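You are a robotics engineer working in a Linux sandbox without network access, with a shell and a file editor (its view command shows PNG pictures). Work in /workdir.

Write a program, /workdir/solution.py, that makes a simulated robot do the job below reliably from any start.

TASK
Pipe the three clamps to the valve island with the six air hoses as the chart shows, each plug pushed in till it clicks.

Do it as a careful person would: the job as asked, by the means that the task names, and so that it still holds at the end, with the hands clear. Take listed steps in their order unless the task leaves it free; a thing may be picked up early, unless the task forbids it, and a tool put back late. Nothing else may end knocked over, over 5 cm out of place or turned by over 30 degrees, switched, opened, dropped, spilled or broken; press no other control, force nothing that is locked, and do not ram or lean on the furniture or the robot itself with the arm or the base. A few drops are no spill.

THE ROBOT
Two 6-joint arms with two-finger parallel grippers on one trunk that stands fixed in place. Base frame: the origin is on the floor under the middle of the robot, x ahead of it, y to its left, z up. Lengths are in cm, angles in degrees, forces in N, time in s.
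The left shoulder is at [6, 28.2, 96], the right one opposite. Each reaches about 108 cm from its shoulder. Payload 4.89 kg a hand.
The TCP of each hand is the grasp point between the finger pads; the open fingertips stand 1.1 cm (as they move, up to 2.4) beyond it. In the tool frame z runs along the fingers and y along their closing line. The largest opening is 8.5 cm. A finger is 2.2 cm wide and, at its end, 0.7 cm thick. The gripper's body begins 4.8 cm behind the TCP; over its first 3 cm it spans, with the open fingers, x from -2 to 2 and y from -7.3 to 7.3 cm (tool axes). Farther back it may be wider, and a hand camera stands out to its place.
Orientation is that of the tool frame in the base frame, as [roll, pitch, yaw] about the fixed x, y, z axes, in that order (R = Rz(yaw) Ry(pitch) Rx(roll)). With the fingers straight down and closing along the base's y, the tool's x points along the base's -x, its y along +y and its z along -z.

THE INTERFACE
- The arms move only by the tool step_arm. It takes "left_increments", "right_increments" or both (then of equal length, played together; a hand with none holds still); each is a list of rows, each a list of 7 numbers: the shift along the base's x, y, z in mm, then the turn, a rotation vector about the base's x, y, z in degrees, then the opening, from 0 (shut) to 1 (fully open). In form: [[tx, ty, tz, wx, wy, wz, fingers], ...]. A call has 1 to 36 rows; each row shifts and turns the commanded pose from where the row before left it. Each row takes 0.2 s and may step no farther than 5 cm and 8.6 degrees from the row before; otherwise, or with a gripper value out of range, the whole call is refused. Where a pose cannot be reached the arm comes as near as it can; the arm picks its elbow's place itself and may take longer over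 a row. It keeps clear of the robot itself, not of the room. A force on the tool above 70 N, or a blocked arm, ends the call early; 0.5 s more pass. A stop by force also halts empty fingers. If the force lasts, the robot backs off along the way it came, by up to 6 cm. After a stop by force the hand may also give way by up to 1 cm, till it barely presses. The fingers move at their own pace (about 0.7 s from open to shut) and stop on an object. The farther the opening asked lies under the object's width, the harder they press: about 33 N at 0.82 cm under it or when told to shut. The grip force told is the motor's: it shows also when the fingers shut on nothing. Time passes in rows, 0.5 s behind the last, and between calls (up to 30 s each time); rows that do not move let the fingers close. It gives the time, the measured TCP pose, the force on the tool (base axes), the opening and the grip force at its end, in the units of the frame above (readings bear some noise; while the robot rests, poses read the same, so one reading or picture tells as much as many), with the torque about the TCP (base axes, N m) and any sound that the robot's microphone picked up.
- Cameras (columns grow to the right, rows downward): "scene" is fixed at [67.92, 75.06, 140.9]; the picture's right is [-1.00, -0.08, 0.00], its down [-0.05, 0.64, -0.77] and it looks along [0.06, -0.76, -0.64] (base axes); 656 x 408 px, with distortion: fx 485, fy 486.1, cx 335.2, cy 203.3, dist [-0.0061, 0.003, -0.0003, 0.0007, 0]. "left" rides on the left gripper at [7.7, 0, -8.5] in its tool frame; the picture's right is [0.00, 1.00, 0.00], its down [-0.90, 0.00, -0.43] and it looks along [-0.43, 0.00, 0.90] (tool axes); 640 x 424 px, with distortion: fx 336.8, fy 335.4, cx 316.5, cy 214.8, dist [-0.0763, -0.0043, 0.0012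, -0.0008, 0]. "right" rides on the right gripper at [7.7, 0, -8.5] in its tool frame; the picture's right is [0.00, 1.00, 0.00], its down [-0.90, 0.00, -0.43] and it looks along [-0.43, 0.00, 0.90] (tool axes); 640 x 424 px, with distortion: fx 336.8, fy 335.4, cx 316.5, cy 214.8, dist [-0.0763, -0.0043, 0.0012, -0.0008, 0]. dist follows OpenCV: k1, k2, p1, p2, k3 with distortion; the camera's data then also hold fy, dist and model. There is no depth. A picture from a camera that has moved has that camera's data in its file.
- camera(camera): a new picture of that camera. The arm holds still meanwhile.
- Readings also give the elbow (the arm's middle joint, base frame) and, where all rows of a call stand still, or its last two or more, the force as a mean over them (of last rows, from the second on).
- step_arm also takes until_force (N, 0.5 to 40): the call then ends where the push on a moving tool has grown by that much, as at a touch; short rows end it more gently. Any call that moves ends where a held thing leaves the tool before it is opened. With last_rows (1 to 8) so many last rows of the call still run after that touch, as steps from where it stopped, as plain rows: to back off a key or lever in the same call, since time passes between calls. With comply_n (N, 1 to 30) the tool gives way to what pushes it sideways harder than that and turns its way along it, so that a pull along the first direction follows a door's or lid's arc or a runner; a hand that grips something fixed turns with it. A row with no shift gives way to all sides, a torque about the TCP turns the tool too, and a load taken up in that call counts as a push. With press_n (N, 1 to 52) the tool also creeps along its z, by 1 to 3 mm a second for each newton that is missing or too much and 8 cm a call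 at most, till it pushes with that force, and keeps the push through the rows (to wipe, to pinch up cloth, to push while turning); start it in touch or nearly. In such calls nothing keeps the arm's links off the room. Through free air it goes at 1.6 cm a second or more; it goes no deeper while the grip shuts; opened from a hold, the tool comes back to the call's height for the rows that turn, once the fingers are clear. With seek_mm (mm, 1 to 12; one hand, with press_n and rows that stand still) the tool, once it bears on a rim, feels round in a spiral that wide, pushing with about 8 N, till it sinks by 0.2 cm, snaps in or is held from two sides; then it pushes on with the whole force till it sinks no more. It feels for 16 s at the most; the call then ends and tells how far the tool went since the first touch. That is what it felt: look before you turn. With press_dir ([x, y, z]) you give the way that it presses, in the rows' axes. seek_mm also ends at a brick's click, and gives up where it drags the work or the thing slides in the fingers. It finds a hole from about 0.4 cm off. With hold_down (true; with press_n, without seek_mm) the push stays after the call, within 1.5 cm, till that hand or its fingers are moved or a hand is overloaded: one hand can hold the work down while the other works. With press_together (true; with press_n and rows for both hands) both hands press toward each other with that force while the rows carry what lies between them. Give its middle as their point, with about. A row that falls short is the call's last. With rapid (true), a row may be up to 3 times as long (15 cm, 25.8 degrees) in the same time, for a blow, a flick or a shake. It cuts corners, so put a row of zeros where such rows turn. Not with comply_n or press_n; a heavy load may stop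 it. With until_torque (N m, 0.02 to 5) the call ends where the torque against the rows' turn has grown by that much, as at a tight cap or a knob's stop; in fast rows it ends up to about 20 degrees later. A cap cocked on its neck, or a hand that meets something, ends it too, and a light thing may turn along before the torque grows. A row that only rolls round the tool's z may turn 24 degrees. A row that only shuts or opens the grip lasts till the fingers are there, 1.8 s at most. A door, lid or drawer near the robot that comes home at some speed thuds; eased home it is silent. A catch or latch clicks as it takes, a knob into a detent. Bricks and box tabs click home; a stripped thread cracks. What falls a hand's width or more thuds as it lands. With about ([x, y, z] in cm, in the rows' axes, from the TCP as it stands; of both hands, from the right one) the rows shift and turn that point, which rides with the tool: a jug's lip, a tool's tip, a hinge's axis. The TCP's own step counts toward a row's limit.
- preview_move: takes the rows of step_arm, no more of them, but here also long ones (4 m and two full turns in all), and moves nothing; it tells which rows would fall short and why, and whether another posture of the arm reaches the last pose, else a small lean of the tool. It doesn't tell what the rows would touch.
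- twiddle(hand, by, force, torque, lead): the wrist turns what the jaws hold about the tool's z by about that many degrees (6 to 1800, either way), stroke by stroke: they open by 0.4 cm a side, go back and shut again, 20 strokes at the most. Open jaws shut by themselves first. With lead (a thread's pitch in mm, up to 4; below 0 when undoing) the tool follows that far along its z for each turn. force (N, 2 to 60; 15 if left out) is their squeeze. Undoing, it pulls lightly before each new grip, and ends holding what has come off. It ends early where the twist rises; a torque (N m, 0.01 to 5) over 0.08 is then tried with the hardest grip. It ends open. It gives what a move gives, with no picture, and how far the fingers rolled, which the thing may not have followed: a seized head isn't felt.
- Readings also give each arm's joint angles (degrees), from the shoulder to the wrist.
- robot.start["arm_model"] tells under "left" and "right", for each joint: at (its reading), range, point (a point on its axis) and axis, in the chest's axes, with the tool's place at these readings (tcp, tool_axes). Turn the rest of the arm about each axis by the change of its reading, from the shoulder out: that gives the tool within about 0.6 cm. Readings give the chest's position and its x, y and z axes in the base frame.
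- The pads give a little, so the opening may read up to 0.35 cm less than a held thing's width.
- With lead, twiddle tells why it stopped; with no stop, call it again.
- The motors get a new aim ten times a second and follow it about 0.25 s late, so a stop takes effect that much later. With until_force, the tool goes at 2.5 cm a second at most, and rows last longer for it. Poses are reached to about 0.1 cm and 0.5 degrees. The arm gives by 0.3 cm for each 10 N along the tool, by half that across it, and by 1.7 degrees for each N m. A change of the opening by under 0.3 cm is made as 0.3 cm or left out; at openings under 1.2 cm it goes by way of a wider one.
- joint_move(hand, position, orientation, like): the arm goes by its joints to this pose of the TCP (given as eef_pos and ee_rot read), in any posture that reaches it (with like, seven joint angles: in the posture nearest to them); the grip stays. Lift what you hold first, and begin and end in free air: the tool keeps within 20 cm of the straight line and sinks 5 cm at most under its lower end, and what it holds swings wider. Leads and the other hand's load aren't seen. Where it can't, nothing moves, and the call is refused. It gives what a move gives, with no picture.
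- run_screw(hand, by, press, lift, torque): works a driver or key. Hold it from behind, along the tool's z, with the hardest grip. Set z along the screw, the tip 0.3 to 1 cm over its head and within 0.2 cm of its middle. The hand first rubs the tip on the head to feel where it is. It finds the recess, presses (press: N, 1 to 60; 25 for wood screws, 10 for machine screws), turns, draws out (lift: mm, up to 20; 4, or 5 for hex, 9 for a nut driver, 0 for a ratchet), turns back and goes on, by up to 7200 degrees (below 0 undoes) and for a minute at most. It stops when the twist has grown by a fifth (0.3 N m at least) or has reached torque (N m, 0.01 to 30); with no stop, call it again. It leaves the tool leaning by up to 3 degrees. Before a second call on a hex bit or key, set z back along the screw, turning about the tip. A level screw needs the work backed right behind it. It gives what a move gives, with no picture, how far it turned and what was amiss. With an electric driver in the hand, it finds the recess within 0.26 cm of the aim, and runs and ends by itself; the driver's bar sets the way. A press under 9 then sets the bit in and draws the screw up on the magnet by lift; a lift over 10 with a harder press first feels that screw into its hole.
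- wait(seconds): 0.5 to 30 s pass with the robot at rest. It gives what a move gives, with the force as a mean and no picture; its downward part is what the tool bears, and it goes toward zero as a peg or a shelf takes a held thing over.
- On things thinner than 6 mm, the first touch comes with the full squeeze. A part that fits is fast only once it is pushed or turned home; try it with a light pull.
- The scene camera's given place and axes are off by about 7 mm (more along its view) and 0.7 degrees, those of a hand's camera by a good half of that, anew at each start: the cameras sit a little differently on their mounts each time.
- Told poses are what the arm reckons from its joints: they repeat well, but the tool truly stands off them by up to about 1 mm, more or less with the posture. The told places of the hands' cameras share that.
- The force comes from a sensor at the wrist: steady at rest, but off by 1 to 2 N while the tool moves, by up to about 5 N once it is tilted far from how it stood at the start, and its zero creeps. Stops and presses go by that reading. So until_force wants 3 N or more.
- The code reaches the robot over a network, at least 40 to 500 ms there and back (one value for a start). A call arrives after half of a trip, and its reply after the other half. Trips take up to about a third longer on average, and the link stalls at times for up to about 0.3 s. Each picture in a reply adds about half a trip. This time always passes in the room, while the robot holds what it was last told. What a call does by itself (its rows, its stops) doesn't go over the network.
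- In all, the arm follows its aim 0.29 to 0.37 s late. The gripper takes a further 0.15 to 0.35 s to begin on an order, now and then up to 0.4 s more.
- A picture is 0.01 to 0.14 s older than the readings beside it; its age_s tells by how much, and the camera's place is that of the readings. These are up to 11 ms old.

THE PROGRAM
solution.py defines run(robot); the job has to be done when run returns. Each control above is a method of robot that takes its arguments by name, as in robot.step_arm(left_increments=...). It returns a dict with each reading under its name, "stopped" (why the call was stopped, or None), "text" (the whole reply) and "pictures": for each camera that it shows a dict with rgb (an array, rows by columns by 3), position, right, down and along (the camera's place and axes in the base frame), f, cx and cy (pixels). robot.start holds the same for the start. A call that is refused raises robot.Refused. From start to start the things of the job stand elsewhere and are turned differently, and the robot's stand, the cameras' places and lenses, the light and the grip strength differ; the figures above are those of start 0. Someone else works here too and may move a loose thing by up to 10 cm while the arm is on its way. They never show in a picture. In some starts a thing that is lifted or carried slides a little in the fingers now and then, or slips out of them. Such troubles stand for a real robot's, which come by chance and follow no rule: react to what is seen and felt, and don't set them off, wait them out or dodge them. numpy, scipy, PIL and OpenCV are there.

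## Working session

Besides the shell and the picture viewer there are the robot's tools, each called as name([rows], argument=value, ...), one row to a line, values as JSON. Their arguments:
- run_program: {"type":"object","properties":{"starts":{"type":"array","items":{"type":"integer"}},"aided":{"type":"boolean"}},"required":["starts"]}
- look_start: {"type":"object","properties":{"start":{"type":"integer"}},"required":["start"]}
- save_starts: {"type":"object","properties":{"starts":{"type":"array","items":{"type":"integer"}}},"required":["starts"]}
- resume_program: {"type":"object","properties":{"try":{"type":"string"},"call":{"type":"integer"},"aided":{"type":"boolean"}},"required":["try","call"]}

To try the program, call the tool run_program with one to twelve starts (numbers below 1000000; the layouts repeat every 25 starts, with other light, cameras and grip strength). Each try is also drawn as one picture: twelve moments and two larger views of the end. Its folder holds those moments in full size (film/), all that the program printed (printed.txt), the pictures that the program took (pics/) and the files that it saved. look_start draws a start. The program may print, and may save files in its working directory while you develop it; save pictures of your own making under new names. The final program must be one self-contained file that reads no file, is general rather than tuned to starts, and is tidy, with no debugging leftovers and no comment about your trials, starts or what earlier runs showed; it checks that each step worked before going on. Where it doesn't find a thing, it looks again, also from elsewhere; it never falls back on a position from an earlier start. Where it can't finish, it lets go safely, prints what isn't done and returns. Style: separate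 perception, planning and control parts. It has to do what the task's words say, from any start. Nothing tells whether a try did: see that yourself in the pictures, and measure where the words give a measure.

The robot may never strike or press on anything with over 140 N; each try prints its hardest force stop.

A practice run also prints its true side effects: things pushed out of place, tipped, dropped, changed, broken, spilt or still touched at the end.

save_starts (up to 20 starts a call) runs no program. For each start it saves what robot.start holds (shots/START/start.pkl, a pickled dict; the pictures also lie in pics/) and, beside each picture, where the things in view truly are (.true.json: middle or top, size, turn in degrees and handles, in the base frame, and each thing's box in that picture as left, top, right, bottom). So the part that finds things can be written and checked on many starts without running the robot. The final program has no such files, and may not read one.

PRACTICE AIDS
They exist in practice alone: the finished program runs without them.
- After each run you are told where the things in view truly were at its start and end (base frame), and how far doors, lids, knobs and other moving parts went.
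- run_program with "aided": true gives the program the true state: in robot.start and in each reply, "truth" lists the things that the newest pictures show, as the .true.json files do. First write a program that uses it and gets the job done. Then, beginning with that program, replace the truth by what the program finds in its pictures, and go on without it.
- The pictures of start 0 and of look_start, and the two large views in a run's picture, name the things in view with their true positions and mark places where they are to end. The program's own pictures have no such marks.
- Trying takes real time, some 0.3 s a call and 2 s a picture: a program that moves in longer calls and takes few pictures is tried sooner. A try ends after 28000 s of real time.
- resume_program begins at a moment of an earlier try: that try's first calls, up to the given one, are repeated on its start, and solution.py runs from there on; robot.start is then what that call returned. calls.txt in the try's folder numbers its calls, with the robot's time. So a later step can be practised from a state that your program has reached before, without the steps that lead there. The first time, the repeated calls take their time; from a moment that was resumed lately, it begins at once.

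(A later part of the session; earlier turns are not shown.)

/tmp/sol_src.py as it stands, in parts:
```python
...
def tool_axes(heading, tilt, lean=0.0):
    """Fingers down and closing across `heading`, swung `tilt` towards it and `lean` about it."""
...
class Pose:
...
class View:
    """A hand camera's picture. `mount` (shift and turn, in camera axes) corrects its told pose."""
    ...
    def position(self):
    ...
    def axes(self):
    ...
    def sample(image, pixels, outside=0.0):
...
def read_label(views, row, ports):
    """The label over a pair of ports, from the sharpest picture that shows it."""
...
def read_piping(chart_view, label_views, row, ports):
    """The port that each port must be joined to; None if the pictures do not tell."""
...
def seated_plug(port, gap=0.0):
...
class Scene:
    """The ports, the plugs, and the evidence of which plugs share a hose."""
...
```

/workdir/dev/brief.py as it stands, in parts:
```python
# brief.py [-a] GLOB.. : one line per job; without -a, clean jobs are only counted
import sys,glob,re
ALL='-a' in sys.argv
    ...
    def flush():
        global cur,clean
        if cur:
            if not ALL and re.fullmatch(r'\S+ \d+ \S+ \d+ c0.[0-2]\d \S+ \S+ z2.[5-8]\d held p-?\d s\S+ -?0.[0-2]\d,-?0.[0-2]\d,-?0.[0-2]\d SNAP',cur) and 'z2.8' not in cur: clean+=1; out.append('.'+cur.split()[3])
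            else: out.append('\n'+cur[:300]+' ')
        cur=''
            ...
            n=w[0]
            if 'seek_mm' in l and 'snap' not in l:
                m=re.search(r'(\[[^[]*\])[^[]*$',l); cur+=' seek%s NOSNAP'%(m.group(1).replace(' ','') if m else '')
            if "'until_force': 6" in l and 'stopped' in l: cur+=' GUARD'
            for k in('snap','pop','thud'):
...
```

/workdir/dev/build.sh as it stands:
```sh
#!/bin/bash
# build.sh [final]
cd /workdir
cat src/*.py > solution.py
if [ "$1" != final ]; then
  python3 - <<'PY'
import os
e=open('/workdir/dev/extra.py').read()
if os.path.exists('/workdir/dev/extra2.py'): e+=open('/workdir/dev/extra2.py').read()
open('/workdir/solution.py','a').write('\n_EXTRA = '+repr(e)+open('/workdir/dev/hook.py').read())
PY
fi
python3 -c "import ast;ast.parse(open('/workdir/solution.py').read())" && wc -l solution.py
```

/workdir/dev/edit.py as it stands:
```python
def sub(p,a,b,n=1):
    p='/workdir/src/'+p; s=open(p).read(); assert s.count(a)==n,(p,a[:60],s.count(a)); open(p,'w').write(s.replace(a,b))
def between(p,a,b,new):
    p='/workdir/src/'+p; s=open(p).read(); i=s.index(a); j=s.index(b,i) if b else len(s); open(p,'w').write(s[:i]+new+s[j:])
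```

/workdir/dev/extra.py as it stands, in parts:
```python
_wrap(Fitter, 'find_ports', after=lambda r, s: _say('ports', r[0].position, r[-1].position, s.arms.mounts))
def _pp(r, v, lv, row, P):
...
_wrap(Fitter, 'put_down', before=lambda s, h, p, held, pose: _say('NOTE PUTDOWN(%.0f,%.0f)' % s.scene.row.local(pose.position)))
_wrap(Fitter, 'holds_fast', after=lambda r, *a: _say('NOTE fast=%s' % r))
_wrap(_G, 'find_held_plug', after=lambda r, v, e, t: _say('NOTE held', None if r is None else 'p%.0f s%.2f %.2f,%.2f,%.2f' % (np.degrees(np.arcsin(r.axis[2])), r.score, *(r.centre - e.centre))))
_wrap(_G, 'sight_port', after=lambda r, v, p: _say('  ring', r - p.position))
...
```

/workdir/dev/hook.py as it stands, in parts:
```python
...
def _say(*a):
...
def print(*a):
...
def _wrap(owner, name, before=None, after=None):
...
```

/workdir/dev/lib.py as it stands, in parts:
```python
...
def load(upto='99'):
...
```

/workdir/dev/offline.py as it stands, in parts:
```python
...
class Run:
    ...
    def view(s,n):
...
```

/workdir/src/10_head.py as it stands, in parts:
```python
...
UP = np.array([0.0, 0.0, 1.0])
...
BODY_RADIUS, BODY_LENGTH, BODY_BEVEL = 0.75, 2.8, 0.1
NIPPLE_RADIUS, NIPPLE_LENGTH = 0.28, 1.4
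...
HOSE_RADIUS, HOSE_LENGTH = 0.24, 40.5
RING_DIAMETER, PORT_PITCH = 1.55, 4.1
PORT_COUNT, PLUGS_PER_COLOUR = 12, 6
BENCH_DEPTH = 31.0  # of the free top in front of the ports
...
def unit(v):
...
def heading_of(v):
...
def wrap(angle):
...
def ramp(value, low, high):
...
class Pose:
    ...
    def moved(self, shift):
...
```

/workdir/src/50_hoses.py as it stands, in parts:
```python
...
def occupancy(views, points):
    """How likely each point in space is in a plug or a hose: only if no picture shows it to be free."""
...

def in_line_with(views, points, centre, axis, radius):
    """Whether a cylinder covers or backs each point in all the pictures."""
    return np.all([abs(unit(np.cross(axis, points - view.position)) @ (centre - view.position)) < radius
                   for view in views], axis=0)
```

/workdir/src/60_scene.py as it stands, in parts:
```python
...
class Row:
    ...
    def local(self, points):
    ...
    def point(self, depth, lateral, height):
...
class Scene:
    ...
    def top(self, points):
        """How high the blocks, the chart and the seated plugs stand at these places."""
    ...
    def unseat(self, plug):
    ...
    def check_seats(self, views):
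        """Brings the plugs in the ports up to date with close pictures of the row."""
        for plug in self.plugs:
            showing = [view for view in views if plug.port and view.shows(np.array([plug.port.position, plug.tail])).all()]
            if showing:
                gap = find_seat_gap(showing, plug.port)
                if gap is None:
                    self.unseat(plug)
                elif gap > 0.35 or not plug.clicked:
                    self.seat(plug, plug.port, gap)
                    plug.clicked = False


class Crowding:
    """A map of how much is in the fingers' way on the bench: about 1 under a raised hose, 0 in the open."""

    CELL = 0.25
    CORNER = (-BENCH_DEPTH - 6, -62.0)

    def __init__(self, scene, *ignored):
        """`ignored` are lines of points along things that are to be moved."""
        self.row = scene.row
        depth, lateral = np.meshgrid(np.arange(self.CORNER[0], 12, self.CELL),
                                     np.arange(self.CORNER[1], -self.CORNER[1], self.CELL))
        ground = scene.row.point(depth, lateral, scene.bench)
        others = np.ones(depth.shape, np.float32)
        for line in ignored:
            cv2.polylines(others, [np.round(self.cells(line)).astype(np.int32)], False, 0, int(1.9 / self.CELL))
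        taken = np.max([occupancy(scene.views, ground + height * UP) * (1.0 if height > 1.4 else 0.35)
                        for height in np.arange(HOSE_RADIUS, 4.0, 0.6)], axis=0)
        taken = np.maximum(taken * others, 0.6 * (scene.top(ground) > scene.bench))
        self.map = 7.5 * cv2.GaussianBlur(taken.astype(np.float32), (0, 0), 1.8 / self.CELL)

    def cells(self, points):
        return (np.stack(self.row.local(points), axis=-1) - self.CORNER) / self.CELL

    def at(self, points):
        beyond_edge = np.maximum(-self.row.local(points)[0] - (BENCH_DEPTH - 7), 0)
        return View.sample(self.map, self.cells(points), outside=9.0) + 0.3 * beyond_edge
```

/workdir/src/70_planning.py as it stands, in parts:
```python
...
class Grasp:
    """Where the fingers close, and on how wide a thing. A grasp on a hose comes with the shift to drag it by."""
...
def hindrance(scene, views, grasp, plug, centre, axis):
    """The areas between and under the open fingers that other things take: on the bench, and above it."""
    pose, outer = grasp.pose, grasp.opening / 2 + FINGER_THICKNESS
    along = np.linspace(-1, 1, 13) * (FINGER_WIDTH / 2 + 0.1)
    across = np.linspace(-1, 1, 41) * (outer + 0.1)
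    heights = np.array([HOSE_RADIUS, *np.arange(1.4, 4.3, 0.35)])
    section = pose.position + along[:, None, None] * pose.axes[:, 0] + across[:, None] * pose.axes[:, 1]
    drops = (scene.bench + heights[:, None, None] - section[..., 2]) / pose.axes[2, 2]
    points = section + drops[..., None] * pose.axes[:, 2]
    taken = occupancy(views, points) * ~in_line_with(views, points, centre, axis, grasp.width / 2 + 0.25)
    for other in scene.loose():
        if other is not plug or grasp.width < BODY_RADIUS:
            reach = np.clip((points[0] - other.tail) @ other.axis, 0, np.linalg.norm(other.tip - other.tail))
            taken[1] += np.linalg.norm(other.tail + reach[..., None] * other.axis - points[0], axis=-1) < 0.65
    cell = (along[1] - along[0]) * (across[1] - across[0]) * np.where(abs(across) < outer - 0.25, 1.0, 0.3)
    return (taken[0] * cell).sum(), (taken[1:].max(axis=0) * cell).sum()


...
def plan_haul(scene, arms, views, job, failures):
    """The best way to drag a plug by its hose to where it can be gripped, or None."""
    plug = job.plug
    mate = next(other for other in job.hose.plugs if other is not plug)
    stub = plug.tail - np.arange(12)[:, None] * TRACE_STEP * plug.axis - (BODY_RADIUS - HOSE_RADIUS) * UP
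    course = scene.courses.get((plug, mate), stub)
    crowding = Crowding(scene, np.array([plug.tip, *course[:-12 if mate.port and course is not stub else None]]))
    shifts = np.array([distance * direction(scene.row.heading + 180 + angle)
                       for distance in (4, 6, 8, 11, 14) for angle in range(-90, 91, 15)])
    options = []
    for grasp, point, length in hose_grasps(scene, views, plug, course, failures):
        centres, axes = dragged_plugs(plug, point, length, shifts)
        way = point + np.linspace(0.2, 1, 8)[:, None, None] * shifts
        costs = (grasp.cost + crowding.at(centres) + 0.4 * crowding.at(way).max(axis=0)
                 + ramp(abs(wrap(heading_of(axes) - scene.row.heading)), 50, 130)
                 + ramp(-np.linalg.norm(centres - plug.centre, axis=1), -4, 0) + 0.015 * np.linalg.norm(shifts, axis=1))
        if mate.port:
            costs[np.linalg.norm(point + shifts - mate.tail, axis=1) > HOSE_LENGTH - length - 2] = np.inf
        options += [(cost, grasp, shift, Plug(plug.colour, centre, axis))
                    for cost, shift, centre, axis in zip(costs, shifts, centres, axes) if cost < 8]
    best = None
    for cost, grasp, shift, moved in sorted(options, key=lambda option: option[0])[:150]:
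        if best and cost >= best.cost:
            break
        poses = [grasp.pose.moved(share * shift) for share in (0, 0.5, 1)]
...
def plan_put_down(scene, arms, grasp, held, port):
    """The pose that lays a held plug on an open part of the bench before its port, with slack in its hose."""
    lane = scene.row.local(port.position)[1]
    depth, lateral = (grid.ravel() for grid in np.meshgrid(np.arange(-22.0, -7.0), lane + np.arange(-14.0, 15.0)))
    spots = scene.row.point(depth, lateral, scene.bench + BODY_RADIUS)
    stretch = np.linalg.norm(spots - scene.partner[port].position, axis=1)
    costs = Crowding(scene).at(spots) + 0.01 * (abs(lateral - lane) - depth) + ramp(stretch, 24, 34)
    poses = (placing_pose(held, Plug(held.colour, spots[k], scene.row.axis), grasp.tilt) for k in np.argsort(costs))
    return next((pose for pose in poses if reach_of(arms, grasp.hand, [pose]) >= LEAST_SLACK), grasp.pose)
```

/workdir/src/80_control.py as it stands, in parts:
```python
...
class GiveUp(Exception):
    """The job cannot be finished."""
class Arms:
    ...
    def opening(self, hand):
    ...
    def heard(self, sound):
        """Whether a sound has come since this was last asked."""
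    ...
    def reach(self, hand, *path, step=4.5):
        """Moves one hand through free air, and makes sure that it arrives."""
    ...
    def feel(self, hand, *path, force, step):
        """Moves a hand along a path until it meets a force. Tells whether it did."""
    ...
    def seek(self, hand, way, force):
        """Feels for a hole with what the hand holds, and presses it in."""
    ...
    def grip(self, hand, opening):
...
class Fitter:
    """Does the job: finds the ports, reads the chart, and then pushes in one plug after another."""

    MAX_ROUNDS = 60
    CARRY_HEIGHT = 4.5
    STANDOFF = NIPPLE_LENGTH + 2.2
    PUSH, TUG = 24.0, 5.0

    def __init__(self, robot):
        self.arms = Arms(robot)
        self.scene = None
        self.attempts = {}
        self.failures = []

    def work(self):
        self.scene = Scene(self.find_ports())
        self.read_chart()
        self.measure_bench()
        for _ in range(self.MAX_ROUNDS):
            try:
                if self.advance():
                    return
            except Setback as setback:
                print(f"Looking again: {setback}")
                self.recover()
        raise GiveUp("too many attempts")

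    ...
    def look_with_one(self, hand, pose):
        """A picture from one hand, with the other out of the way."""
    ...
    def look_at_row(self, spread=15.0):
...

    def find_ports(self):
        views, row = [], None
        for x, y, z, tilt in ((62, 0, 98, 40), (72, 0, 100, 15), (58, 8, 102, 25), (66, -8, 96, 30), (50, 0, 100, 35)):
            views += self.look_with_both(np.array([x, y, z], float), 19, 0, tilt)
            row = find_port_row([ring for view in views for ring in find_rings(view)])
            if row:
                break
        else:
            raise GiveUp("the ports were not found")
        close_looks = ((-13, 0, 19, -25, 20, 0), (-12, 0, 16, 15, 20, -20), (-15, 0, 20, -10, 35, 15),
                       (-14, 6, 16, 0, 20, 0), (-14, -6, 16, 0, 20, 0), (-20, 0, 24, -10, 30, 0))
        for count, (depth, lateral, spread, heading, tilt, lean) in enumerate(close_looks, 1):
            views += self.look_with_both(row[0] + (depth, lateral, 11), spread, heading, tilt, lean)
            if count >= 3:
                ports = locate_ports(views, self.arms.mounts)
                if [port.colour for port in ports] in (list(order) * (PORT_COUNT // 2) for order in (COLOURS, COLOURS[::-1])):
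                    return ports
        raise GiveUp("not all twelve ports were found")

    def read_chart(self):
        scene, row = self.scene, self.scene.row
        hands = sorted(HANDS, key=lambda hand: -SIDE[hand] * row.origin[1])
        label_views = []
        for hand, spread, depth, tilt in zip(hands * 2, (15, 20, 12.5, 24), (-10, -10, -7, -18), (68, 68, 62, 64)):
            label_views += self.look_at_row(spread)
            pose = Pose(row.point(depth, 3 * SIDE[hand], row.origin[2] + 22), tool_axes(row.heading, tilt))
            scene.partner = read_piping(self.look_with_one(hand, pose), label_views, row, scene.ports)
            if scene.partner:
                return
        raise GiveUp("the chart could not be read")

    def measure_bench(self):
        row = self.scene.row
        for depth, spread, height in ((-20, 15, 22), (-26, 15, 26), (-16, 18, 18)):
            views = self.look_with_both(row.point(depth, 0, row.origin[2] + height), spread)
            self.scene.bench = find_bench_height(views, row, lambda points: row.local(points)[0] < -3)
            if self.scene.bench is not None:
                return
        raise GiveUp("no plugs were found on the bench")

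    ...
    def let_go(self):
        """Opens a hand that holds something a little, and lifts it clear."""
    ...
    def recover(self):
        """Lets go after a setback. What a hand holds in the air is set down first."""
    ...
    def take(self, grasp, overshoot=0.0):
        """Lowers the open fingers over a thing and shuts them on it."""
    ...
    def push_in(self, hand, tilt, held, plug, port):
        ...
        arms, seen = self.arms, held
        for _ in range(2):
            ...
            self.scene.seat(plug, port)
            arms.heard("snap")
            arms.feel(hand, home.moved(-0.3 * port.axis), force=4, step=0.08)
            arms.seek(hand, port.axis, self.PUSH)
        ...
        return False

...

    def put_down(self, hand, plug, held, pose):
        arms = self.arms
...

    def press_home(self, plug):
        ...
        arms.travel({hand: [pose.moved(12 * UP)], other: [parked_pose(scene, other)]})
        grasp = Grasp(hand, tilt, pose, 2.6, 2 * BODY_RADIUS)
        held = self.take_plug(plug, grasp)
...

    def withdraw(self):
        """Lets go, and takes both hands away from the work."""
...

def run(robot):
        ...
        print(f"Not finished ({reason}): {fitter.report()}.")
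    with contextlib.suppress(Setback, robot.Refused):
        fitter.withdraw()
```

View /workdir/v/a.png

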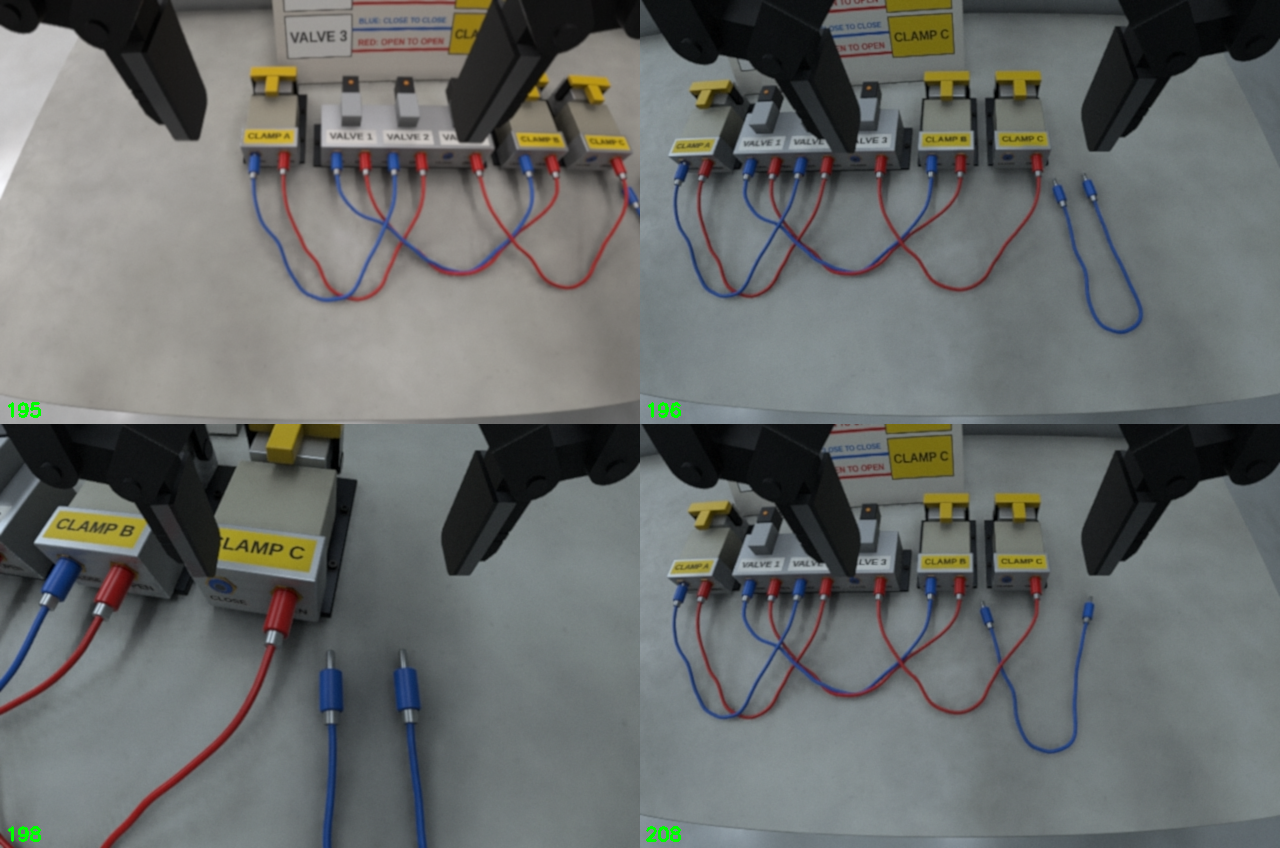

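```bash
cd /workdir/dev && python3 - <<'E'
from edit import *
between('50_hoses.py','def in_line_with(',None,'''def foreign_occupancy(views, points, centre, axis, radius):
    """Like occupancy, but some picture has to show more there than a given cylinder accounts for."""
    foreign = [view.at(view.painted, points) * (abs(unit(np.cross(axis, points - view.position))
                                                    @ (centre - view.position)) > radius) for view in views]
    return np.minimum(occupancy(views, points), np.max(foreign, axis=0))


''')
sub('70_planning.py','occupancy(views, points) * ~in_line_with(views, points, centre, axis, grasp.width / 2 + 0.25)','foreign_occupancy(views, points, centre, axis, grasp.width / 2 + 0.25)')

# crowding with a choice of blur
between('60_scene.py','class Crowding:',None,'''class Crowding:
    """A map of what is in the fingers' way on the bench: 1 under a raised hose, less on one that lies flat."""

    CELL = 0.25
    CORNER = (-BENCH_DEPTH - 6, -62.0)

    def __init__(self, scene, views, *ignored):
        """`ignored` are lines of points along things that are to be moved."""
        self.row = scene.row
        depth, lateral = np.meshgrid(np.arange(self.CORNER[0], 12, self.CELL),
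                                     np.arange(self.CORNER[1], -self.CORNER[1], self.CELL))
        ground = scene.row.point(depth, lateral, scene.bench)
        others = np.ones(depth.shape, np.float32)
        for line in ignored:
            cv2.polylines(others, [np.round(self.cells(line)).astype(np.int32)], False, 0, int(1.5 / self.CELL))
        taken = np.max([occupancy(views, ground + height * UP) * (1.0 if height > 1.4 else 0.5)
                        for height in np.arange(HOSE_RADIUS, 4.3, 0.35)], axis=0)
        self.taken = np.maximum(taken * others, 0.6 * (scene.top(ground) > scene.bench)).astype(np.float32)

    def cells(self, points):
        return (np.stack(self.row.local(points), axis=-1) - self.CORNER) / self.CELL

    @cache
    def blurred(self, blur):
        return cv2.GaussianBlur(self.taken, (0, 0), blur / self.CELL)

    def around(self, points, blur):
        return View.sample(self.blurred(blur), self.cells(points), outside=1.0)

    def at_grips(self, centres, axes, doubt):
        """What it costs to grip plugs that lie, within `doubt`, at these poses."""
        along, across = (grid.ravel() for grid in np.meshgrid((-1.3, -0.4, 0.5), np.linspace(-1.8, 1.8, 7)))
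        points = centres[:, None] + along[:, None] * axes[:, None] + across[:, None] * np.cross(UP, axes)[:, None]
        beyond_edge = np.maximum(-self.row.local(centres)[0] - (BENCH_DEPTH - 7), 0)
        return 7.5 * self.around(points, doubt).mean(axis=1) + 0.3 * beyond_edge


''')
sub('70_planning.py','Crowding(scene, np.array([plug.tip,','Crowding(scene, views, np.array([plug.tip,')
sub('70_planning.py','for distance in (4, 6, 8, 11, 14) for angle in range(-90, 91, 15)])','for distance in (2, 3, 4.5, 6, 8, 11, 14) for angle in range(-105, 106, 15)])')
between('70_planning.py','        way = point + np.linspace','        if mate.port:','''        way = point + np.linspace(0.1, 1, 14)[:, None, None] * shifts
        moves = np.linalg.norm(centres - plug.centre, axis=1)
        costs = (grasp.cost + crowding.at_grips(centres, axes, min(0.5 + 0.25 * (length // 2), 1.75))
                 + 5 * crowding.around(way, 0.75).max(axis=0) + 2 * ramp(-moves, -2 - 0.2 * length, 0)
                 + ramp(abs(wrap(heading_of(axes) - scene.row.heading)), 50, 130) + 0.015 * np.linalg.norm(shifts, axis=1))
''')
sub('70_planning.py','costs = Crowding(scene).at(spots) + 0.01 * (abs(lateral - lane) - depth) + ramp(stretch, 24, 34)',
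 '''costs = (Crowding(scene, scene.views).at_grips(spots, np.tile(scene.row.axis, (len(spots), 1)), 1.0)
             + 0.01 * (abs(lateral - lane) - depth) + ramp(stretch, 24, 34))''')

# control
between('80_control.py','            arms.heard("snap")\n            arms.feel(hand, home.moved(-0.3','    def put_down(','''            if arms.feel(hand, home.moved(-0.6 * port.axis), force=self.RIM_FORCE, step=0.08):
                arms.seek(hand, port.axis, self.RIM_FORCE)
            if (arms.pose(hand).position - home.position) @ port.axis > 0.45 - NIPPLE_LENGTH:
                plug.clicked = self.click_in(hand, home, port)
                return True
            self.scene.unseat(plug)
            arms.reach(hand, home.moved(-self.STANDOFF * port.axis), step=0.6)
        return False

    def click_in(self, hand, home, port):
        """Pushes a plug that has entered its port straight on, and eases off again. Tells whether it clicked."""
        arms = self.arms
        arms.heard("snap")
        for overshoot in (0.6, 1.1):
            pose = arms.pose(hand)
            seated = pose.moved(((home.position - pose.position) @ port.axis) * port.axis)
            arms.feel(hand, seated.moved(overshoot * port.axis), seated, force=self.PUSH, step=0.08)
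            if arms.heard("snap"):
                return True
        return False

''')
sub('80_control.py','PUSH, TUG = 24.0, 5.0','RIM_FORCE, PUSH, SNAG_FORCE = 12.0, 30.0, 6.0')
between('80_control.py','        grasp = Grasp(hand, tilt, pose, 2.6','    def withdraw(','''        gap = (seated_plug(port).centre - plug.centre) @ port.axis
        self.take(Grasp(hand, tilt, pose, 2.6, 2 * BODY_RADIUS))
        plug.clicked = self.click_in(hand, pose.moved(gap * port.axis), port) or gap < SEATED_GAP
        self.let_go()

''')
sub('60_scene.py','elif gap > 0.35 or not plug.clicked:','elif gap > SEATED_GAP + 0.25 or not plug.clicked:')
sub('10_head.py','RING_DIAMETER, PORT_PITCH','SEATED_GAP = 0.08  # the most that a latched plug seems to stand out\nRING_DIAMETER, PORT_PITCH')
E
sed -n '/def let_go/,/def take(/p' ../src/80_control.py; cat ../src/35_chart.py; cat t5.py
```

```text
    def let_go(self):
        """Opens a hand that holds something a little, and lifts it clear."""
        for hand in HANDS:
            if self.arms.openings[hand] == 0:
                self.arms.grip(hand, max(self.arms.opening(hand) + 1.1, 1.5))
            pose = self.arms.pose(hand)
            rise = self.scene.row.origin[2] + 12 - pose.position[2]
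            if rise > 0:
                self.arms.play({hand: self.arms.rows_along(hand, [pose.moved(rise * UP)], 2.5)})

    def recover(self):
        """Lets go after a setback. What a hand holds in the air is set down first."""
        arms = self.arms
        for hand in HANDS:
            pose = arms.pose(hand)
            drop = pose.position[2] - (self.scene.bench + FINGER_REACH + 0.5)
            if arms.openings[hand] == 0 and arms.opening(hand) > 0.15 and drop > 1 and not self.scene.unlatched():
                arms.feel(hand, pose.moved(-drop * UP), force=4, step=0.5)
        self.let_go()

    def take(self, grasp, overshoot=0.0):
# ---- chart and labels ----------------------------------------------------------------

PRINT_STEP = 0.07
CHART_LEAN = 35.0


@dataclass(eq=False)
class Label:
    """The name on a block: its ink, whether it is on yellow as a clamp's is, and the ports that it stands over."""
    ink: np.ndarray
    on_yellow: bool
    ports: tuple


def rectangle(middle, right, down, width, height):
    """The points of a rectangle in space, row by row."""
    columns, rows = np.meshgrid(np.arange(-width / 2, width / 2, PRINT_STEP), np.arange(-height / 2, height / 2, PRINT_STEP))
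    return middle + columns[..., None] * right + rows[..., None] * down


def ink_at(view, points):
    """How much darker than its ground the picture is at a grid of points."""
    grey = view.at(view.rgb.max(axis=2).astype(np.float32), points)
    ground = cv2.morphologyEx(grey, cv2.MORPH_CLOSE, np.ones((15, 15), np.uint8))
    return cv2.GaussianBlur(1 - (grey + 1) / (ground + 1), (0, 0), 1.0)


def read_label(views, row, ports):
    """The label over a pair of ports, from the sharpest picture that shows it."""
    middle = (ports[0].position + ports[1].position) / 2 + LABEL_PLACE[0] * row.axis + LABEL_PLACE[1] * UP
    points = rectangle(middle, -row.across, -row.axis, *LABEL_SIZE)
    views = [view for view in views if view.shows(points[::3, ::3]).all()]
    if not views:
        return None
    view = min(views, key=lambda view: ((view.position - middle) ** 2).sum() / (view.position - middle)[2])
    return Label(ink_at(view, points), view.at(view.tint["yellow"], points).mean() > 0.25, ports)


def find_names(chart, labels):
    """Where the chart prints names like those on these labels, from the top down, each as a map from label to chart."""
    pattern = np.mean([label.ink for label in labels], axis=0)
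    scales = np.geomspace(1.1, 2.0, 17)
    scores = np.full((len(scales), *chart.shape), -1.0)
    for score, scale in zip(scores, scales):
        match = cv2.matchTemplate(chart, cv2.resize(pattern, None, fx=scale, fy=scale), cv2.TM_CCOEFF_NORMED)
        score[:match.shape[0], :match.shape[1]] = match
    maps = []
    for _ in labels:
        k, y, x = np.unravel_index(scores.argmax(), scores.shape)
        maps.append(np.array([[scales[k], 0, x], [0, scales[k], y]], np.float32))
        scores[:, max(y - 2 * len(pattern), 0):y + 2 * len(pattern)] = -1
    return sorted(maps, key=lambda warp: warp[1, 2])


def last_letter_likeness(chart, warp, label):
    """Lays a label over a name in the chart, and tells how well their last letters agree."""
    criteria = (cv2.TERM_CRITERIA_COUNT | cv2.TERM_CRITERIA_EPS, 25, 1e-4)
    try:
        warp = cv2.findTransformECC(label.ink, chart, warp.copy(), cv2.MOTION_AFFINE, criteria, None, 3)[1]
    except cv2.error:
        return 0.0
    name = cv2.warpAffine(chart, warp, label.ink.shape[::-1], flags=cv2.INTER_LINEAR | cv2.WARP_INVERSE_MAP)
    last = np.s_[:, int(0.8 * name.shape[1]):]
    return np.corrcoef(name[last].ravel(), label.ink[last].ravel())[0, 1]


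def read_column(chart, labels):
    """The labels in the order in which the chart lists them; None if that is not clear."""
    scores = np.array([[last_letter_likeness(chart, warp, label) for label in labels]
                       for warp in find_names(chart, labels)])
    orders = sorted(itertools.permutations(range(len(labels))), key=lambda order: -np.trace(scores[:, order]))
    best, second = (np.diag(scores[:, order]) for order in orders[:2])
    return [labels[k] for k in orders[0]] if best.min() > 0.6 and best.sum() - second.sum() > 0.1 else None


def read_piping(chart_view, label_views, row, ports):
    """The port that each port must be joined to; None if the pictures do not tell."""
    labels = [read_label(label_views, row, pair) for pair in zip(ports[::2], ports[1::2])]
    if None in labels or 2 * sum(label.on_yellow for label in labels) != len(labels):
        return None
    down = -direction(row.heading, 90 - CHART_LEAN)
    chart = ink_at(chart_view, rectangle(row.origin + 15 * row.axis - 13 * down, -row.across, down, 66, 34))
    valves, clamps = (read_column(chart, [label for label in labels if label.on_yellow == yellow])
                      for yellow in (False, True))
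    if valves is None or clamps is None:
        return None
    links = [(a, b) for valve, clamp in zip(valves, clamps)
             for a in valve.ports for b in clamp.ports if a.colour == b.colour]
    return dict(links + [link[::-1] for link in links])
from offline import *
S=load(); out=[]
for name in sys.argv[1:]:
    R=Run(S,name); row=S.Row(R.ports); cams=sorted(R.F); after=[n for n in cams if n>R.nports]
    LV=[R.view(n) for n in cams if n<=R.nports]+[R.view(n) for n in after[3:5]]
    st=list(zip(R.ports[::2],R.ports[1::2])); labs=[S.read_label(LV,row,s) for s in st]
    ims=[]
    for n in (after[0],after[2]):
        v=R.view(n); down=-S.direction(row.heading,90-S.CHART_LEAN)
        g=S.ink_at(v,S.rectangle(row.origin+15*row.axis-13*down,-row.across,down,66,34))
        im=cv2.cvtColor((g*500).clip(0,255).astype(np.uint8),cv2.COLOR_GRAY2BGR)
        for y in (False,True):
            ll=[l for l in labs if l.on_yellow==y]; W=S.find_names(g,ll)
            print(np.array([[S.last_letter_likeness(g,w,l) for l in ll] for w in W]).ravel(),end=' ')
            for w in W:
                h_,w_=ll[0].ink.shape; cv2.rectangle(im,tuple(map(int,w@(0,0,1))),tuple(map(int,w@(w_,h_,1))),(0,255,0),2)
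        ims.append(cv2.resize(im,(582,300),interpolation=cv2.INTER_AREA))
        p=S.read_piping(v,LV,row,R.ports); print(p and [R.ports.index(p[q]) for q in R.ports])
    lab=cv2.resize((np.vstack([l.ink for l in labs])*400).clip(0,255).astype(np.uint8),(186,300))
    out.append(np.hstack(ims+[cv2.cvtColor(lab,cv2.COLOR_GRAY2BGR)]))
cv2.imwrite('/workdir/v/a.png',np.vstack(out))
```

```bash
cd /workdir/dev && cat > t7.py <<'E'
from offline import *
S=load()
for name in sys.argv[1:]:
    R=Run(S,name); row=S.Row(R.ports); cams=sorted(R.F); after=[n for n in cams if n>R.nports]
    st=list(zip(R.ports[::2],R.ports[1::2]))
    for tag,LV in (('first',[R.view(n) for n in after[:2]]),('port views',[R.view(n) for n in cams if n<=R.nports]),('second',[R.view(n) for n in after[3:5]]),('all',[R.view(n) for n in cams if n<=after[1]])):
        labs=[S.read_label(LV,row,s) for s in st]
        p=S.read_piping(R.view(after[2]),LV,row,R.ports)
        print(name,tag,[l is not None for l in labs],p and [R.ports.index(p[q]) for q in R.ports])
E
python3 t7.py 010_start0 010_start3 010_start5; sed -n '1,32p' ../runs/010_start5/log.txt | cut -c1-100
```

```text
010_start0 first [False, True, True, True, True, False] None
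010_start0 port views [True, True, True, True, True, True] [4, 5, 8, 9, 0, 1, 10, 11, 2, 3, 6, 7]
010_start0 second [True, False, True, True, True, True] None
010_start0 all [True, True, True, True, True, True] [4, 5, 8, 9, 0, 1, 10, 11, 2, 3, 6, 7]
010_start3 first [False, True, True, True, True, False] None
010_start3 port views [True, True, True, True, True, True] [4, 5, 8, 9, 0, 1, 10, 11, 2, 3, 6, 7]
010_start3 second [True, True, False, True, True, True] None
010_start3 all [True, True, True, True, True, True] [4, 5, 8, 9, 0, 1, 10, 11, 2, 3, 6, 7]
010_start5 first [False, True, True, True, True, False] None
010_start5 port views [True, True, True, True, True, True] [4, 5, 8, 9, 0, 1, 10, 11, 2, 3, 6, 7]
010_start5 second [True, True, True, True, True, True] [4, 5, 8, 9, 0, 1, 10, 11, 2, 3, 6, 7]
010_start5 all [True, True, True, True, True, True] [4, 5, 8, 9, 0, 1, 10, 11, 2, 3, 6, 7]
  #1 t2(2) lr n6     
  #2 cam left
  #3 cam right
  #4 t4(2) lr n4     
  #5 cam left
  #6 cam right
  #7 t7(3) lr n4     
  #8 cam left
  #9 cam right
  #10 t10(2) lr n4     
  #11 cam left
  #12 cam right
  #13 t12(2) lr n6     
  #14 cam left
  #15 cam right
  #16 t16(3) lr n6     
  #17 cam left
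  #18 cam right
ports [78.51 32.7  78.01] [ 78.51 -21.51  77.99] {'left': array([ 0.18, -0.15,  0.55, -0.14,  0.21, 
  #19 t19(2) lr n6     
  #20 cam left
  #21 cam right
  #22 t23(4) lr n9     
  #23 cam left
chart None
  #24 t27(3) lr n9     
  #25 cam left
  #26 cam right
  #27 t30(3) lr n9     
  #28 cam right
chart ok
  #29 t34(3) lr n9     
```

```bash
cd /workdir && cat > solution.py <<'E'
import numpy as np
def run(robot):
    h='right'; o=1.5/8.5
    def show(r,tag):
        print(tag,r['time'],r[h+'_eef_pos'],r[h+'_ee_rot'],r[h+'_force'],r[h+'_wrist_torque'],r[h+'_opening'],r.get('heard'),(r.get('stopped') or '')[:30])
    show(robot.start,'s')
    robot.camera(camera='right')
    r=robot.step_arm(right_increments=[[0,0,5,0,0,0,o]]*26,until_force=6); show(r,'a')
    robot.camera(camera='right'); robot.camera(camera='scene')
    r=robot.step_arm(right_increments=[[0,0,0,0,0,0,0.6]]*4); show(r,'open')
    robot.camera(camera='right')
    r=robot.step_arm(right_increments=[[0,0,5,0,0,0,0.6]]*26,until_force=6); show(r,'a')
    robot.camera(camera='right'); robot.camera(camera='scene')
E
```

```text
(no output)
```

resume_program(try="010_start3", call=261)

```text
start 3: the program ran to its end; ended at 609 s after 9 calls; force stops 0; side effects: blue hose3 is still touched; picture: runs/013_start3/film.png
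truly, at the start (base frame, cm): blue air hose middle [70.1, 30.9, 74.3]; blue hose plug middle [82.5, 28.7, 74.7], turned -111.0 degrees; blue hose plug middle [80.8, 24.2, 74.7], turned -111.0 degrees; red air hose middle [69.3, 14.4, 74.3]; red hose plug middle [81.8, 13.1, 74.7], turned -107.0 degrees; red hose plug middle [80.4, 8.5, 74.7], turned -107.0 degrees; red air hose middle [70.5, -1.2, 74.3]; red hose plug middle [81.9, 4.0, 74.7], turned -76.0 degrees; red hose plug middle [83.0, -0.7, 74.7], turned -76.0 degrees; blue air hose middle [71.4, -11.3, 74.3]; blue hose plug middle [83.7, -8.8, 74.7], turned -89.0 degrees; blue hose plug middle [83.8, -13.6, 74.7], turned -89.0 degrees; red air hose middle [67.8, -19.3, 74.3]; red hose plug middle [80.4, -19.4, 74.7], turned -102.0 degrees; red hose plug middle [79.4, -24.1, 74.7], turned -102.0 degrees; blue air hose middle [69.0, -38.4, 74.3]
truly, at the end (base frame, cm): blue air hose middle [75.9, 12.4, 76.3]; blue hose plug middle [87.0, 22.5, 78.0], turned -88.0 degrees; blue hose plug middle [87.5, 3.0, 78.0], turned -90.0 degrees; red air hose middle [76.2, 8.9, 76.0]; red hose plug middle [87.5, 18.4, 78.0], turned -90.0 degrees; red hose plug middle [87.5, -1.0, 78.0], turned -90.0 degrees; red air hose middle [77.6, -6.3, 76.0]; red hose plug middle [87.5, 7.0, 78.0], turned -89.0 degrees; red hose plug middle [87.5, -20.6, 78.0], turned -91.0 degrees; blue air hose middle [77.7, -3.5, 76.3]; blue hose plug middle [87.5, 11.0, 78.0], turned -90.0 degrees; blue hose plug middle [87.5, -16.4, 78.0], turned -90.0 degrees; red air hose middle [72.1, -11.1, 75.3]; red hose plug middle [87.5, -9.0, 78.0], turned -90.0 degrees; red hose plug middle [73.8, -26.2, 74.8], turned -157.0 degrees; blue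 air hose middle [77.1, -17.9, 81.7]
s 596.6 [70.77, -21.07, 77.11] [179.8, -0.2, 125.1] [2.0, 0.6, 0.6] [0.14, -0.03, -0.02] 1.52 None 
a 602.0 [70.86, -21.09, 86.15] [179.5, 0.0, 124.9] [3.5, 1.3, -2.1] [0.02, -0.3, -0.04] 1.56 None stopped in row 20 (right hand)
open 605.8 [71.26, -21.01, 85.94] [178.8, 0.4, 124.6] [15.7, 5.2, -7.4] [0.04, -0.32, -0.12] 5.15 None 
a 607.7 [71.51, -20.96, 86.29] [178.5, 0.7, 124.5] [12.8, 3.8, -6.1] [0.14, -0.31, -0.1] 5.2 None stopped in row 3 (right hand):
```

```bash
cd /workdir && ls runs/013_start3/pics | tail -8; python3 - <<'E'
import cv2,glob,numpy as np,os
fs=sorted(glob.glob('runs/013_start3/pics/*.png'),key=lambda f:(int(os.path.basename(f).split('_')[0]),f))[-6:]
print(fs)
ims=[]
for f in fs:
    im=cv2.imread(f)
    if 'scene' in f: im=cv2.resize(im[60:260,150:450],(640,424),interpolation=cv2.INTER_CUBIC)
    else: im=im[::-1,::-1]
    ims.append(im)
cv2.imwrite('v/a.png',np.vstack([np.hstack(ims[:3]),np.hstack(ims[3:])]))
E
```

```text
308_scene.json
308_scene.png
310_right.json
310_right.png
312_right.json
312_right.png
313_scene.json
313_scene.png
['runs/013_start3/pics/305_right.png', 'runs/013_start3/pics/307_right.png', 'runs/013_start3/pics/308_scene.png', 'runs/013_start3/pics/310_right.png', 'runs/013_start3/pics/312_right.png', 'runs/013_start3/pics/313_scene.png']
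```

View /workdir/v/a.png

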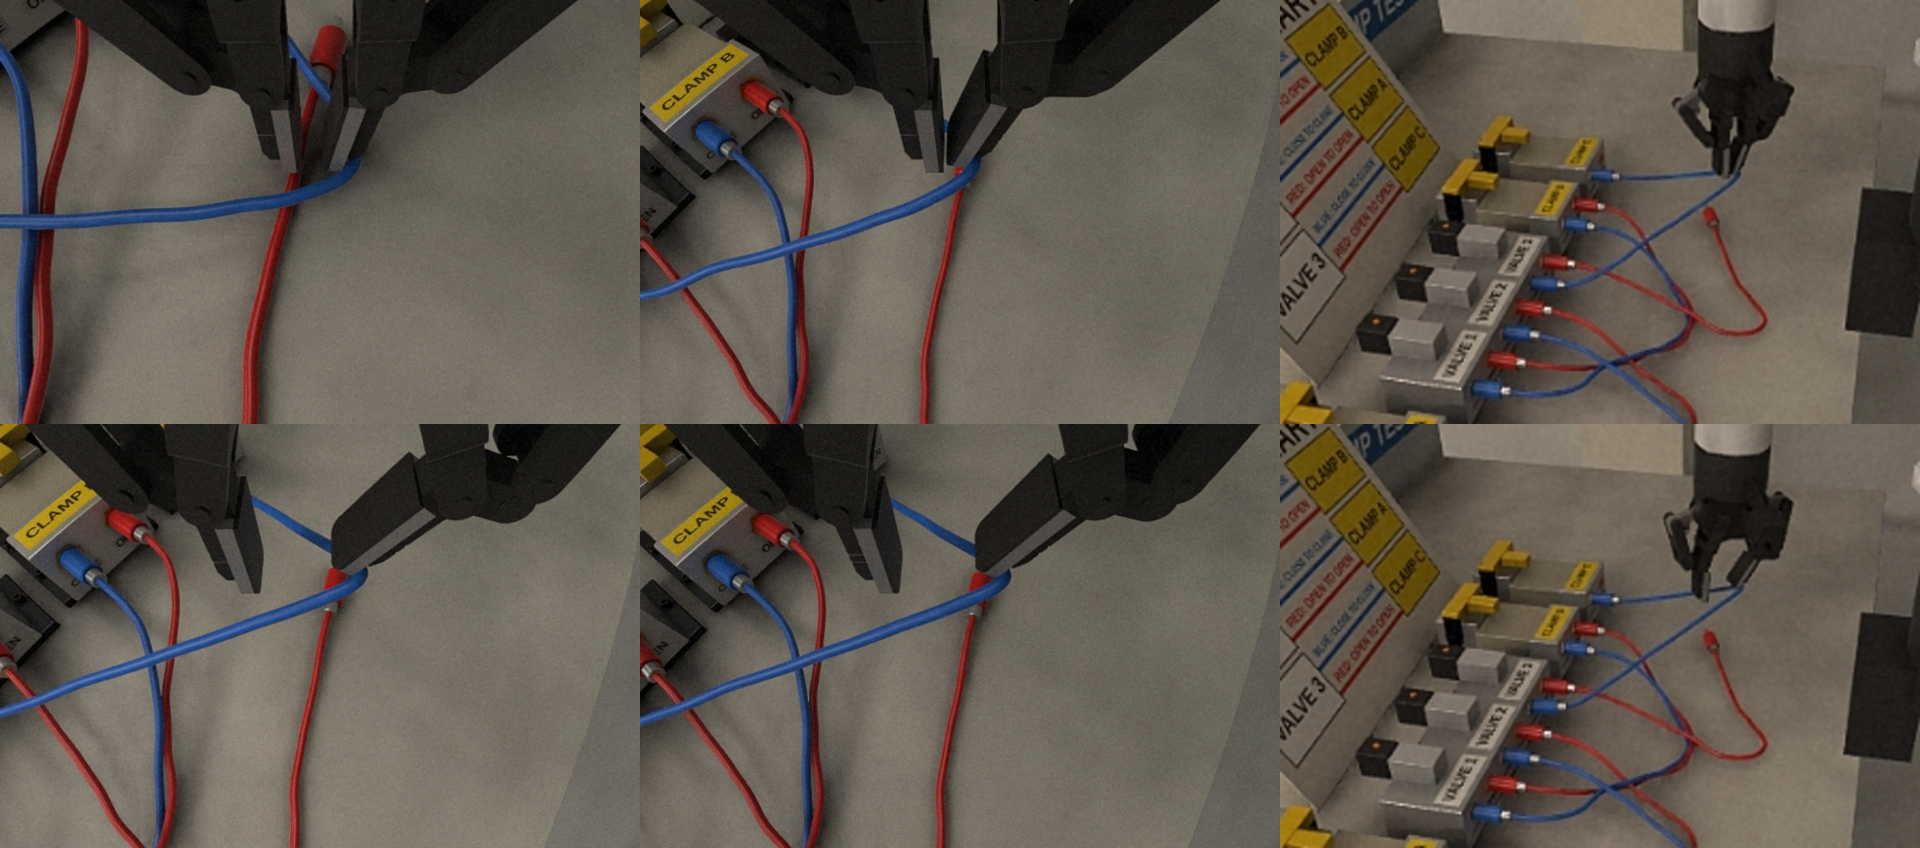

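```bash
cd /workdir && cat > solution.py <<'E'
import numpy as np
def run(robot):
    h='right'; o=1.5/8.5
    def show(r,tag):
        print(tag,r['time'],r[h+'_eef_pos'],r[h+'_ee_rot'],r[h+'_force'],r[h+'_opening'],r.get('heard'),(r.get('stopped') or '')[:30])
    for i in range(4):
        r=robot.step_arm(right_increments=[[0,0,5,0,0,0,o]]*26,until_force=4); show(r,'a')
        if not r['stopped']: break
        f=np.array(r[h+'_force']); f[2]=0; f*=10/np.linalg.norm(f)
        r=robot.step_arm(right_increments=[[f[0],f[1],0,0,0,0,o]]*4); show(r,'b')
E
```

```text
(no output)
```

resume_program(try="010_start3", call=261)

```text
start 3: the program ran to its end; ended at 609 s after 3 calls; force stops 0; side effects: none; picture: runs/014_start3/film.png
truly, at the start (base frame, cm): blue air hose middle [70.1, 30.9, 74.3]; blue hose plug middle [82.5, 28.7, 74.7], turned -111.0 degrees; blue hose plug middle [80.8, 24.2, 74.7], turned -111.0 degrees; red air hose middle [69.3, 14.4, 74.3]; red hose plug middle [81.8, 13.1, 74.7], turned -107.0 degrees; red hose plug middle [80.4, 8.5, 74.7], turned -107.0 degrees; red air hose middle [70.5, -1.2, 74.3]; red hose plug middle [81.9, 4.0, 74.7], turned -76.0 degrees; red hose plug middle [83.0, -0.7, 74.7], turned -76.0 degrees; blue air hose middle [71.4, -11.3, 74.3]; blue hose plug middle [83.7, -8.8, 74.7], turned -89.0 degrees; blue hose plug middle [83.8, -13.6, 74.7], turned -89.0 degrees; red air hose middle [67.8, -19.3, 74.3]; red hose plug middle [80.4, -19.4, 74.7], turned -102.0 degrees; red hose plug middle [79.4, -24.1, 74.7], turned -102.0 degrees; blue air hose middle [69.0, -38.4, 74.3]
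truly, at the end (base frame, cm): blue air hose middle [75.9, 12.4, 76.3]; blue hose plug middle [87.0, 22.5, 78.0], turned -88.0 degrees; blue hose plug middle [87.5, 3.0, 78.0], turned -90.0 degrees; red air hose middle [76.2, 8.9, 76.0]; red hose plug middle [87.5, 18.4, 78.0], turned -90.0 degrees; red hose plug middle [87.5, -1.0, 78.0], turned -90.0 degrees; red air hose middle [77.6, -6.3, 76.0]; red hose plug middle [87.5, 7.0, 78.0], turned -89.0 degrees; red hose plug middle [87.5, -20.6, 78.0], turned -91.0 degrees; blue air hose middle [77.7, -3.5, 76.3]; blue hose plug middle [87.5, 11.0, 78.0], turned -90.0 degrees; blue hose plug middle [87.5, -16.4, 78.0], turned -90.0 degrees; red air hose middle [72.1, -11.1, 75.2]; red hose plug middle [87.5, -9.0, 78.0], turned -90.0 degrees; red hose plug middle [73.8, -26.2, 74.8], turned -158.0 degrees; blue air hose middle [76.4, -16.4, 76.4]
a 600.8 [70.81, -20.98, 84.35] [179.6, -0.1, 125.0] [2.6, 0.5, -1.2] 1.52 None stopped in row 17 (right hand)
b 602.5 [74.61, -20.33, 84.34] [-179.9, -0.3, 125.0] [-0.6, 0.0, -0.2] 1.47 None 
a 608.6 [74.63, -20.35, 97.36] [-180.0, -0.3, 125.0] [-0.1, -0.4, -0.6] 1.47 None
```

```bash
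cd /workdir/dev && python3 - <<'E'
from edit import *
between('80_control.py','    def let_go(','    def recover(','''    def let_go(self):
        """Opens a hand that holds something a little, and lifts it clear."""
        for hand in HANDS:
            if self.arms.openings[hand] == 0:
                self.arms.grip(hand, max(self.arms.opening(hand) + 1.1, 1.5))
            self.lift_clear(hand)

    def lift_clear(self, hand):
        """Lifts a hand above the work. A taut hose that clings to a finger is given slack, so that it slips off."""
        arms, row = self.arms, self.scene.row
        for _ in range(5):
            pose = arms.pose(hand)
            rise = row.origin[2] + 12 - pose.position[2]
            if rise < 1 or not arms.feel(hand, pose.moved(rise * UP), force=self.SNAG_FORCE, step=0.5):
                return
            slack = np.clip(-row.local(pose.position)[0] - 6, 0.1, 4)
            arms.feel(hand, arms.pose(hand).moved(slack * row.axis), force=2 * self.SNAG_FORCE, step=0.5)
        raise GiveUp(f"the {hand} hand is caught")

''')
sub('80_control.py','12.0, 30.0, 6.0','12.0, 30.0, 4.5')
sub('80_control.py','contextlib.suppress(Setback, robot.Refused)','contextlib.suppress(GiveUp, Setback, robot.Refused)')
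sub('80_control.py','''        self.scene = Scene(self.find_ports())
        self.read_chart()''','''        ports, views = self.find_ports()
        self.scene = Scene(ports)
        self.read_chart(views)''')
sub('80_control.py','                    return ports\n','                    return ports, views\n')
sub('80_control.py','    def find_ports(self):\n','    def find_ports(self):\n        """Gives the ports from left to right, and the pictures that show them."""\n')
between('80_control.py','    def read_chart(','    def measure_bench(','''    def read_chart(self, label_views):
        scene, row = self.scene, self.scene.row
        hands = sorted(HANDS, key=lambda hand: -SIDE[hand] * row.origin[1])
        for hand, spread, depth, tilt in zip(hands * 2, (20, 15, 12.5, 24), (-10, -10, -7, -18), (68, 68, 62, 64)):
            pose = Pose(row.point(depth, 3 * SIDE[hand], row.origin[2] + 22), tool_axes(row.heading, tilt))
            scene.partner = read_piping(self.look_with_one(hand, pose), label_views, row, scene.ports)
            if scene.partner:
                return
            label_views = label_views + self.look_at_row(spread)
        raise GiveUp("the chart could not be read")

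''')
s=open('extra.py').read()
s=s.replace("_say('ports', r[0].position, r[-1].position,","_say('ports', r[0][0].position, r[0][-1].position,")
s=s.replace("_wrap(Fitter, 'holds_fast', after=lambda r, *a: _say('NOTE fast=%s' % r))\n","_wrap(Fitter, 'click_in', after=lambda r, *a: r or _say('NOTE NOCLICK'))\n")
open('extra.py','w').write(s)
s=open('brief.py').read()
s=s.replace("""            if 'seek_mm' in l and 'snap' not in l:
                m=re.search(r'(\\[[^[]*\\])[^[]*$',l); cur+=' seek%s NOSNAP'%(m.group(1).replace(' ','') if m else '')
""","""            if 'seek_mm' in l:
                m=re.search(r'(\\[[^[]*\\])[^[]*$',l); cur+=' seek%s'%(m.group(1).replace(' ','') if m else '')
            if "'until_force': 4.5" in l and 'stopped' in l: cur+=' SNAG'
            if "'until_force': 30" in l and 'snap' not in l: cur+=' NOSNAP'
""")
s=s.replace("""            if not ALL and re.fullmatch""","""            if cur.split()[1]=='seats' and not ALL:
                g=[float(x) for x in re.findall(r'g(-?\\d\\.\\d+)',cur)]; cur=re.sub(r' g-?\\d\\.\\d+','',cur)+' n%d %.2f..%.2f'%(len(g),min(g+[9]),max(g+[-9]))
            if not ALL and re.fullmatch""")
open('brief.py','w').write(s)
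E
cd .. && dev/build.sh && sed -n '/def push_in/,/def put_down/p' src/80_control.py
```

```text
1727 solution.py
    def push_in(self, hand, tilt, held, plug, port):
        """Lines a held plug up by sight and pushes it in. Tells whether it stays in the port."""
        arms, seen = self.arms, held
        for _ in range(2):
            view, tool = arms.look(hand), arms.pose(hand)
            seen = find_held_plug(view, in_base(seen, tool), tool)
            if seen is None:
                return False
            seen = in_tool(seen, tool)
            slipped = (held.centre - seen.centre) @ held.axis
            if not -0.9 < slipped < 0.45 or seen.axis @ held.axis < np.cos(np.radians(12)):
                return False
            sighted = Port(port.colour, sight_port(view, port), port.axis)
            home = placing_pose(seen, seated_plug(sighted), tilt)
            arms.reach(hand, home.moved(-(NIPPLE_LENGTH + 0.5) * port.axis), step=0.6)
            self.scene.seat(plug, port)
            if arms.feel(hand, home.moved(-0.6 * port.axis), force=self.RIM_FORCE, step=0.08):
                arms.seek(hand, port.axis, self.RIM_FORCE)
            if (arms.pose(hand).position - home.position) @ port.axis > 0.45 - NIPPLE_LENGTH:
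                plug.clicked = self.click_in(hand, home, port)
                return True
            self.scene.unseat(plug)
            arms.reach(hand, home.moved(-self.STANDOFF * port.axis), step=0.6)
        return False

    def click_in(self, hand, home, port):
        """Pushes a plug that has entered its port straight on, and eases off again. Tells whether it clicked."""
        arms = self.arms
        arms.heard("snap")
        for overshoot in (0.6, 1.1):
            pose = arms.pose(hand)
            seated = pose.moved(((home.position - pose.position) @ port.axis) * port.axis)
            arms.feel(hand, seated.moved(overshoot * port.axis), seated, force=self.PUSH, step=0.08)
            if arms.heard("snap"):
                return True
        return False

    def put_down(self, hand, plug, held, pose):
```

```bash
cd /workdir/dev && python3 - <<'E'
from edit import *
sub('80_control.py','''        arms = self.arms
        arms.heard("snap")
        for overshoot''','''        arms = self.arms
        for overshoot''')
E
cd .. && dev/build.sh
```

```text
1726 solution.py
```

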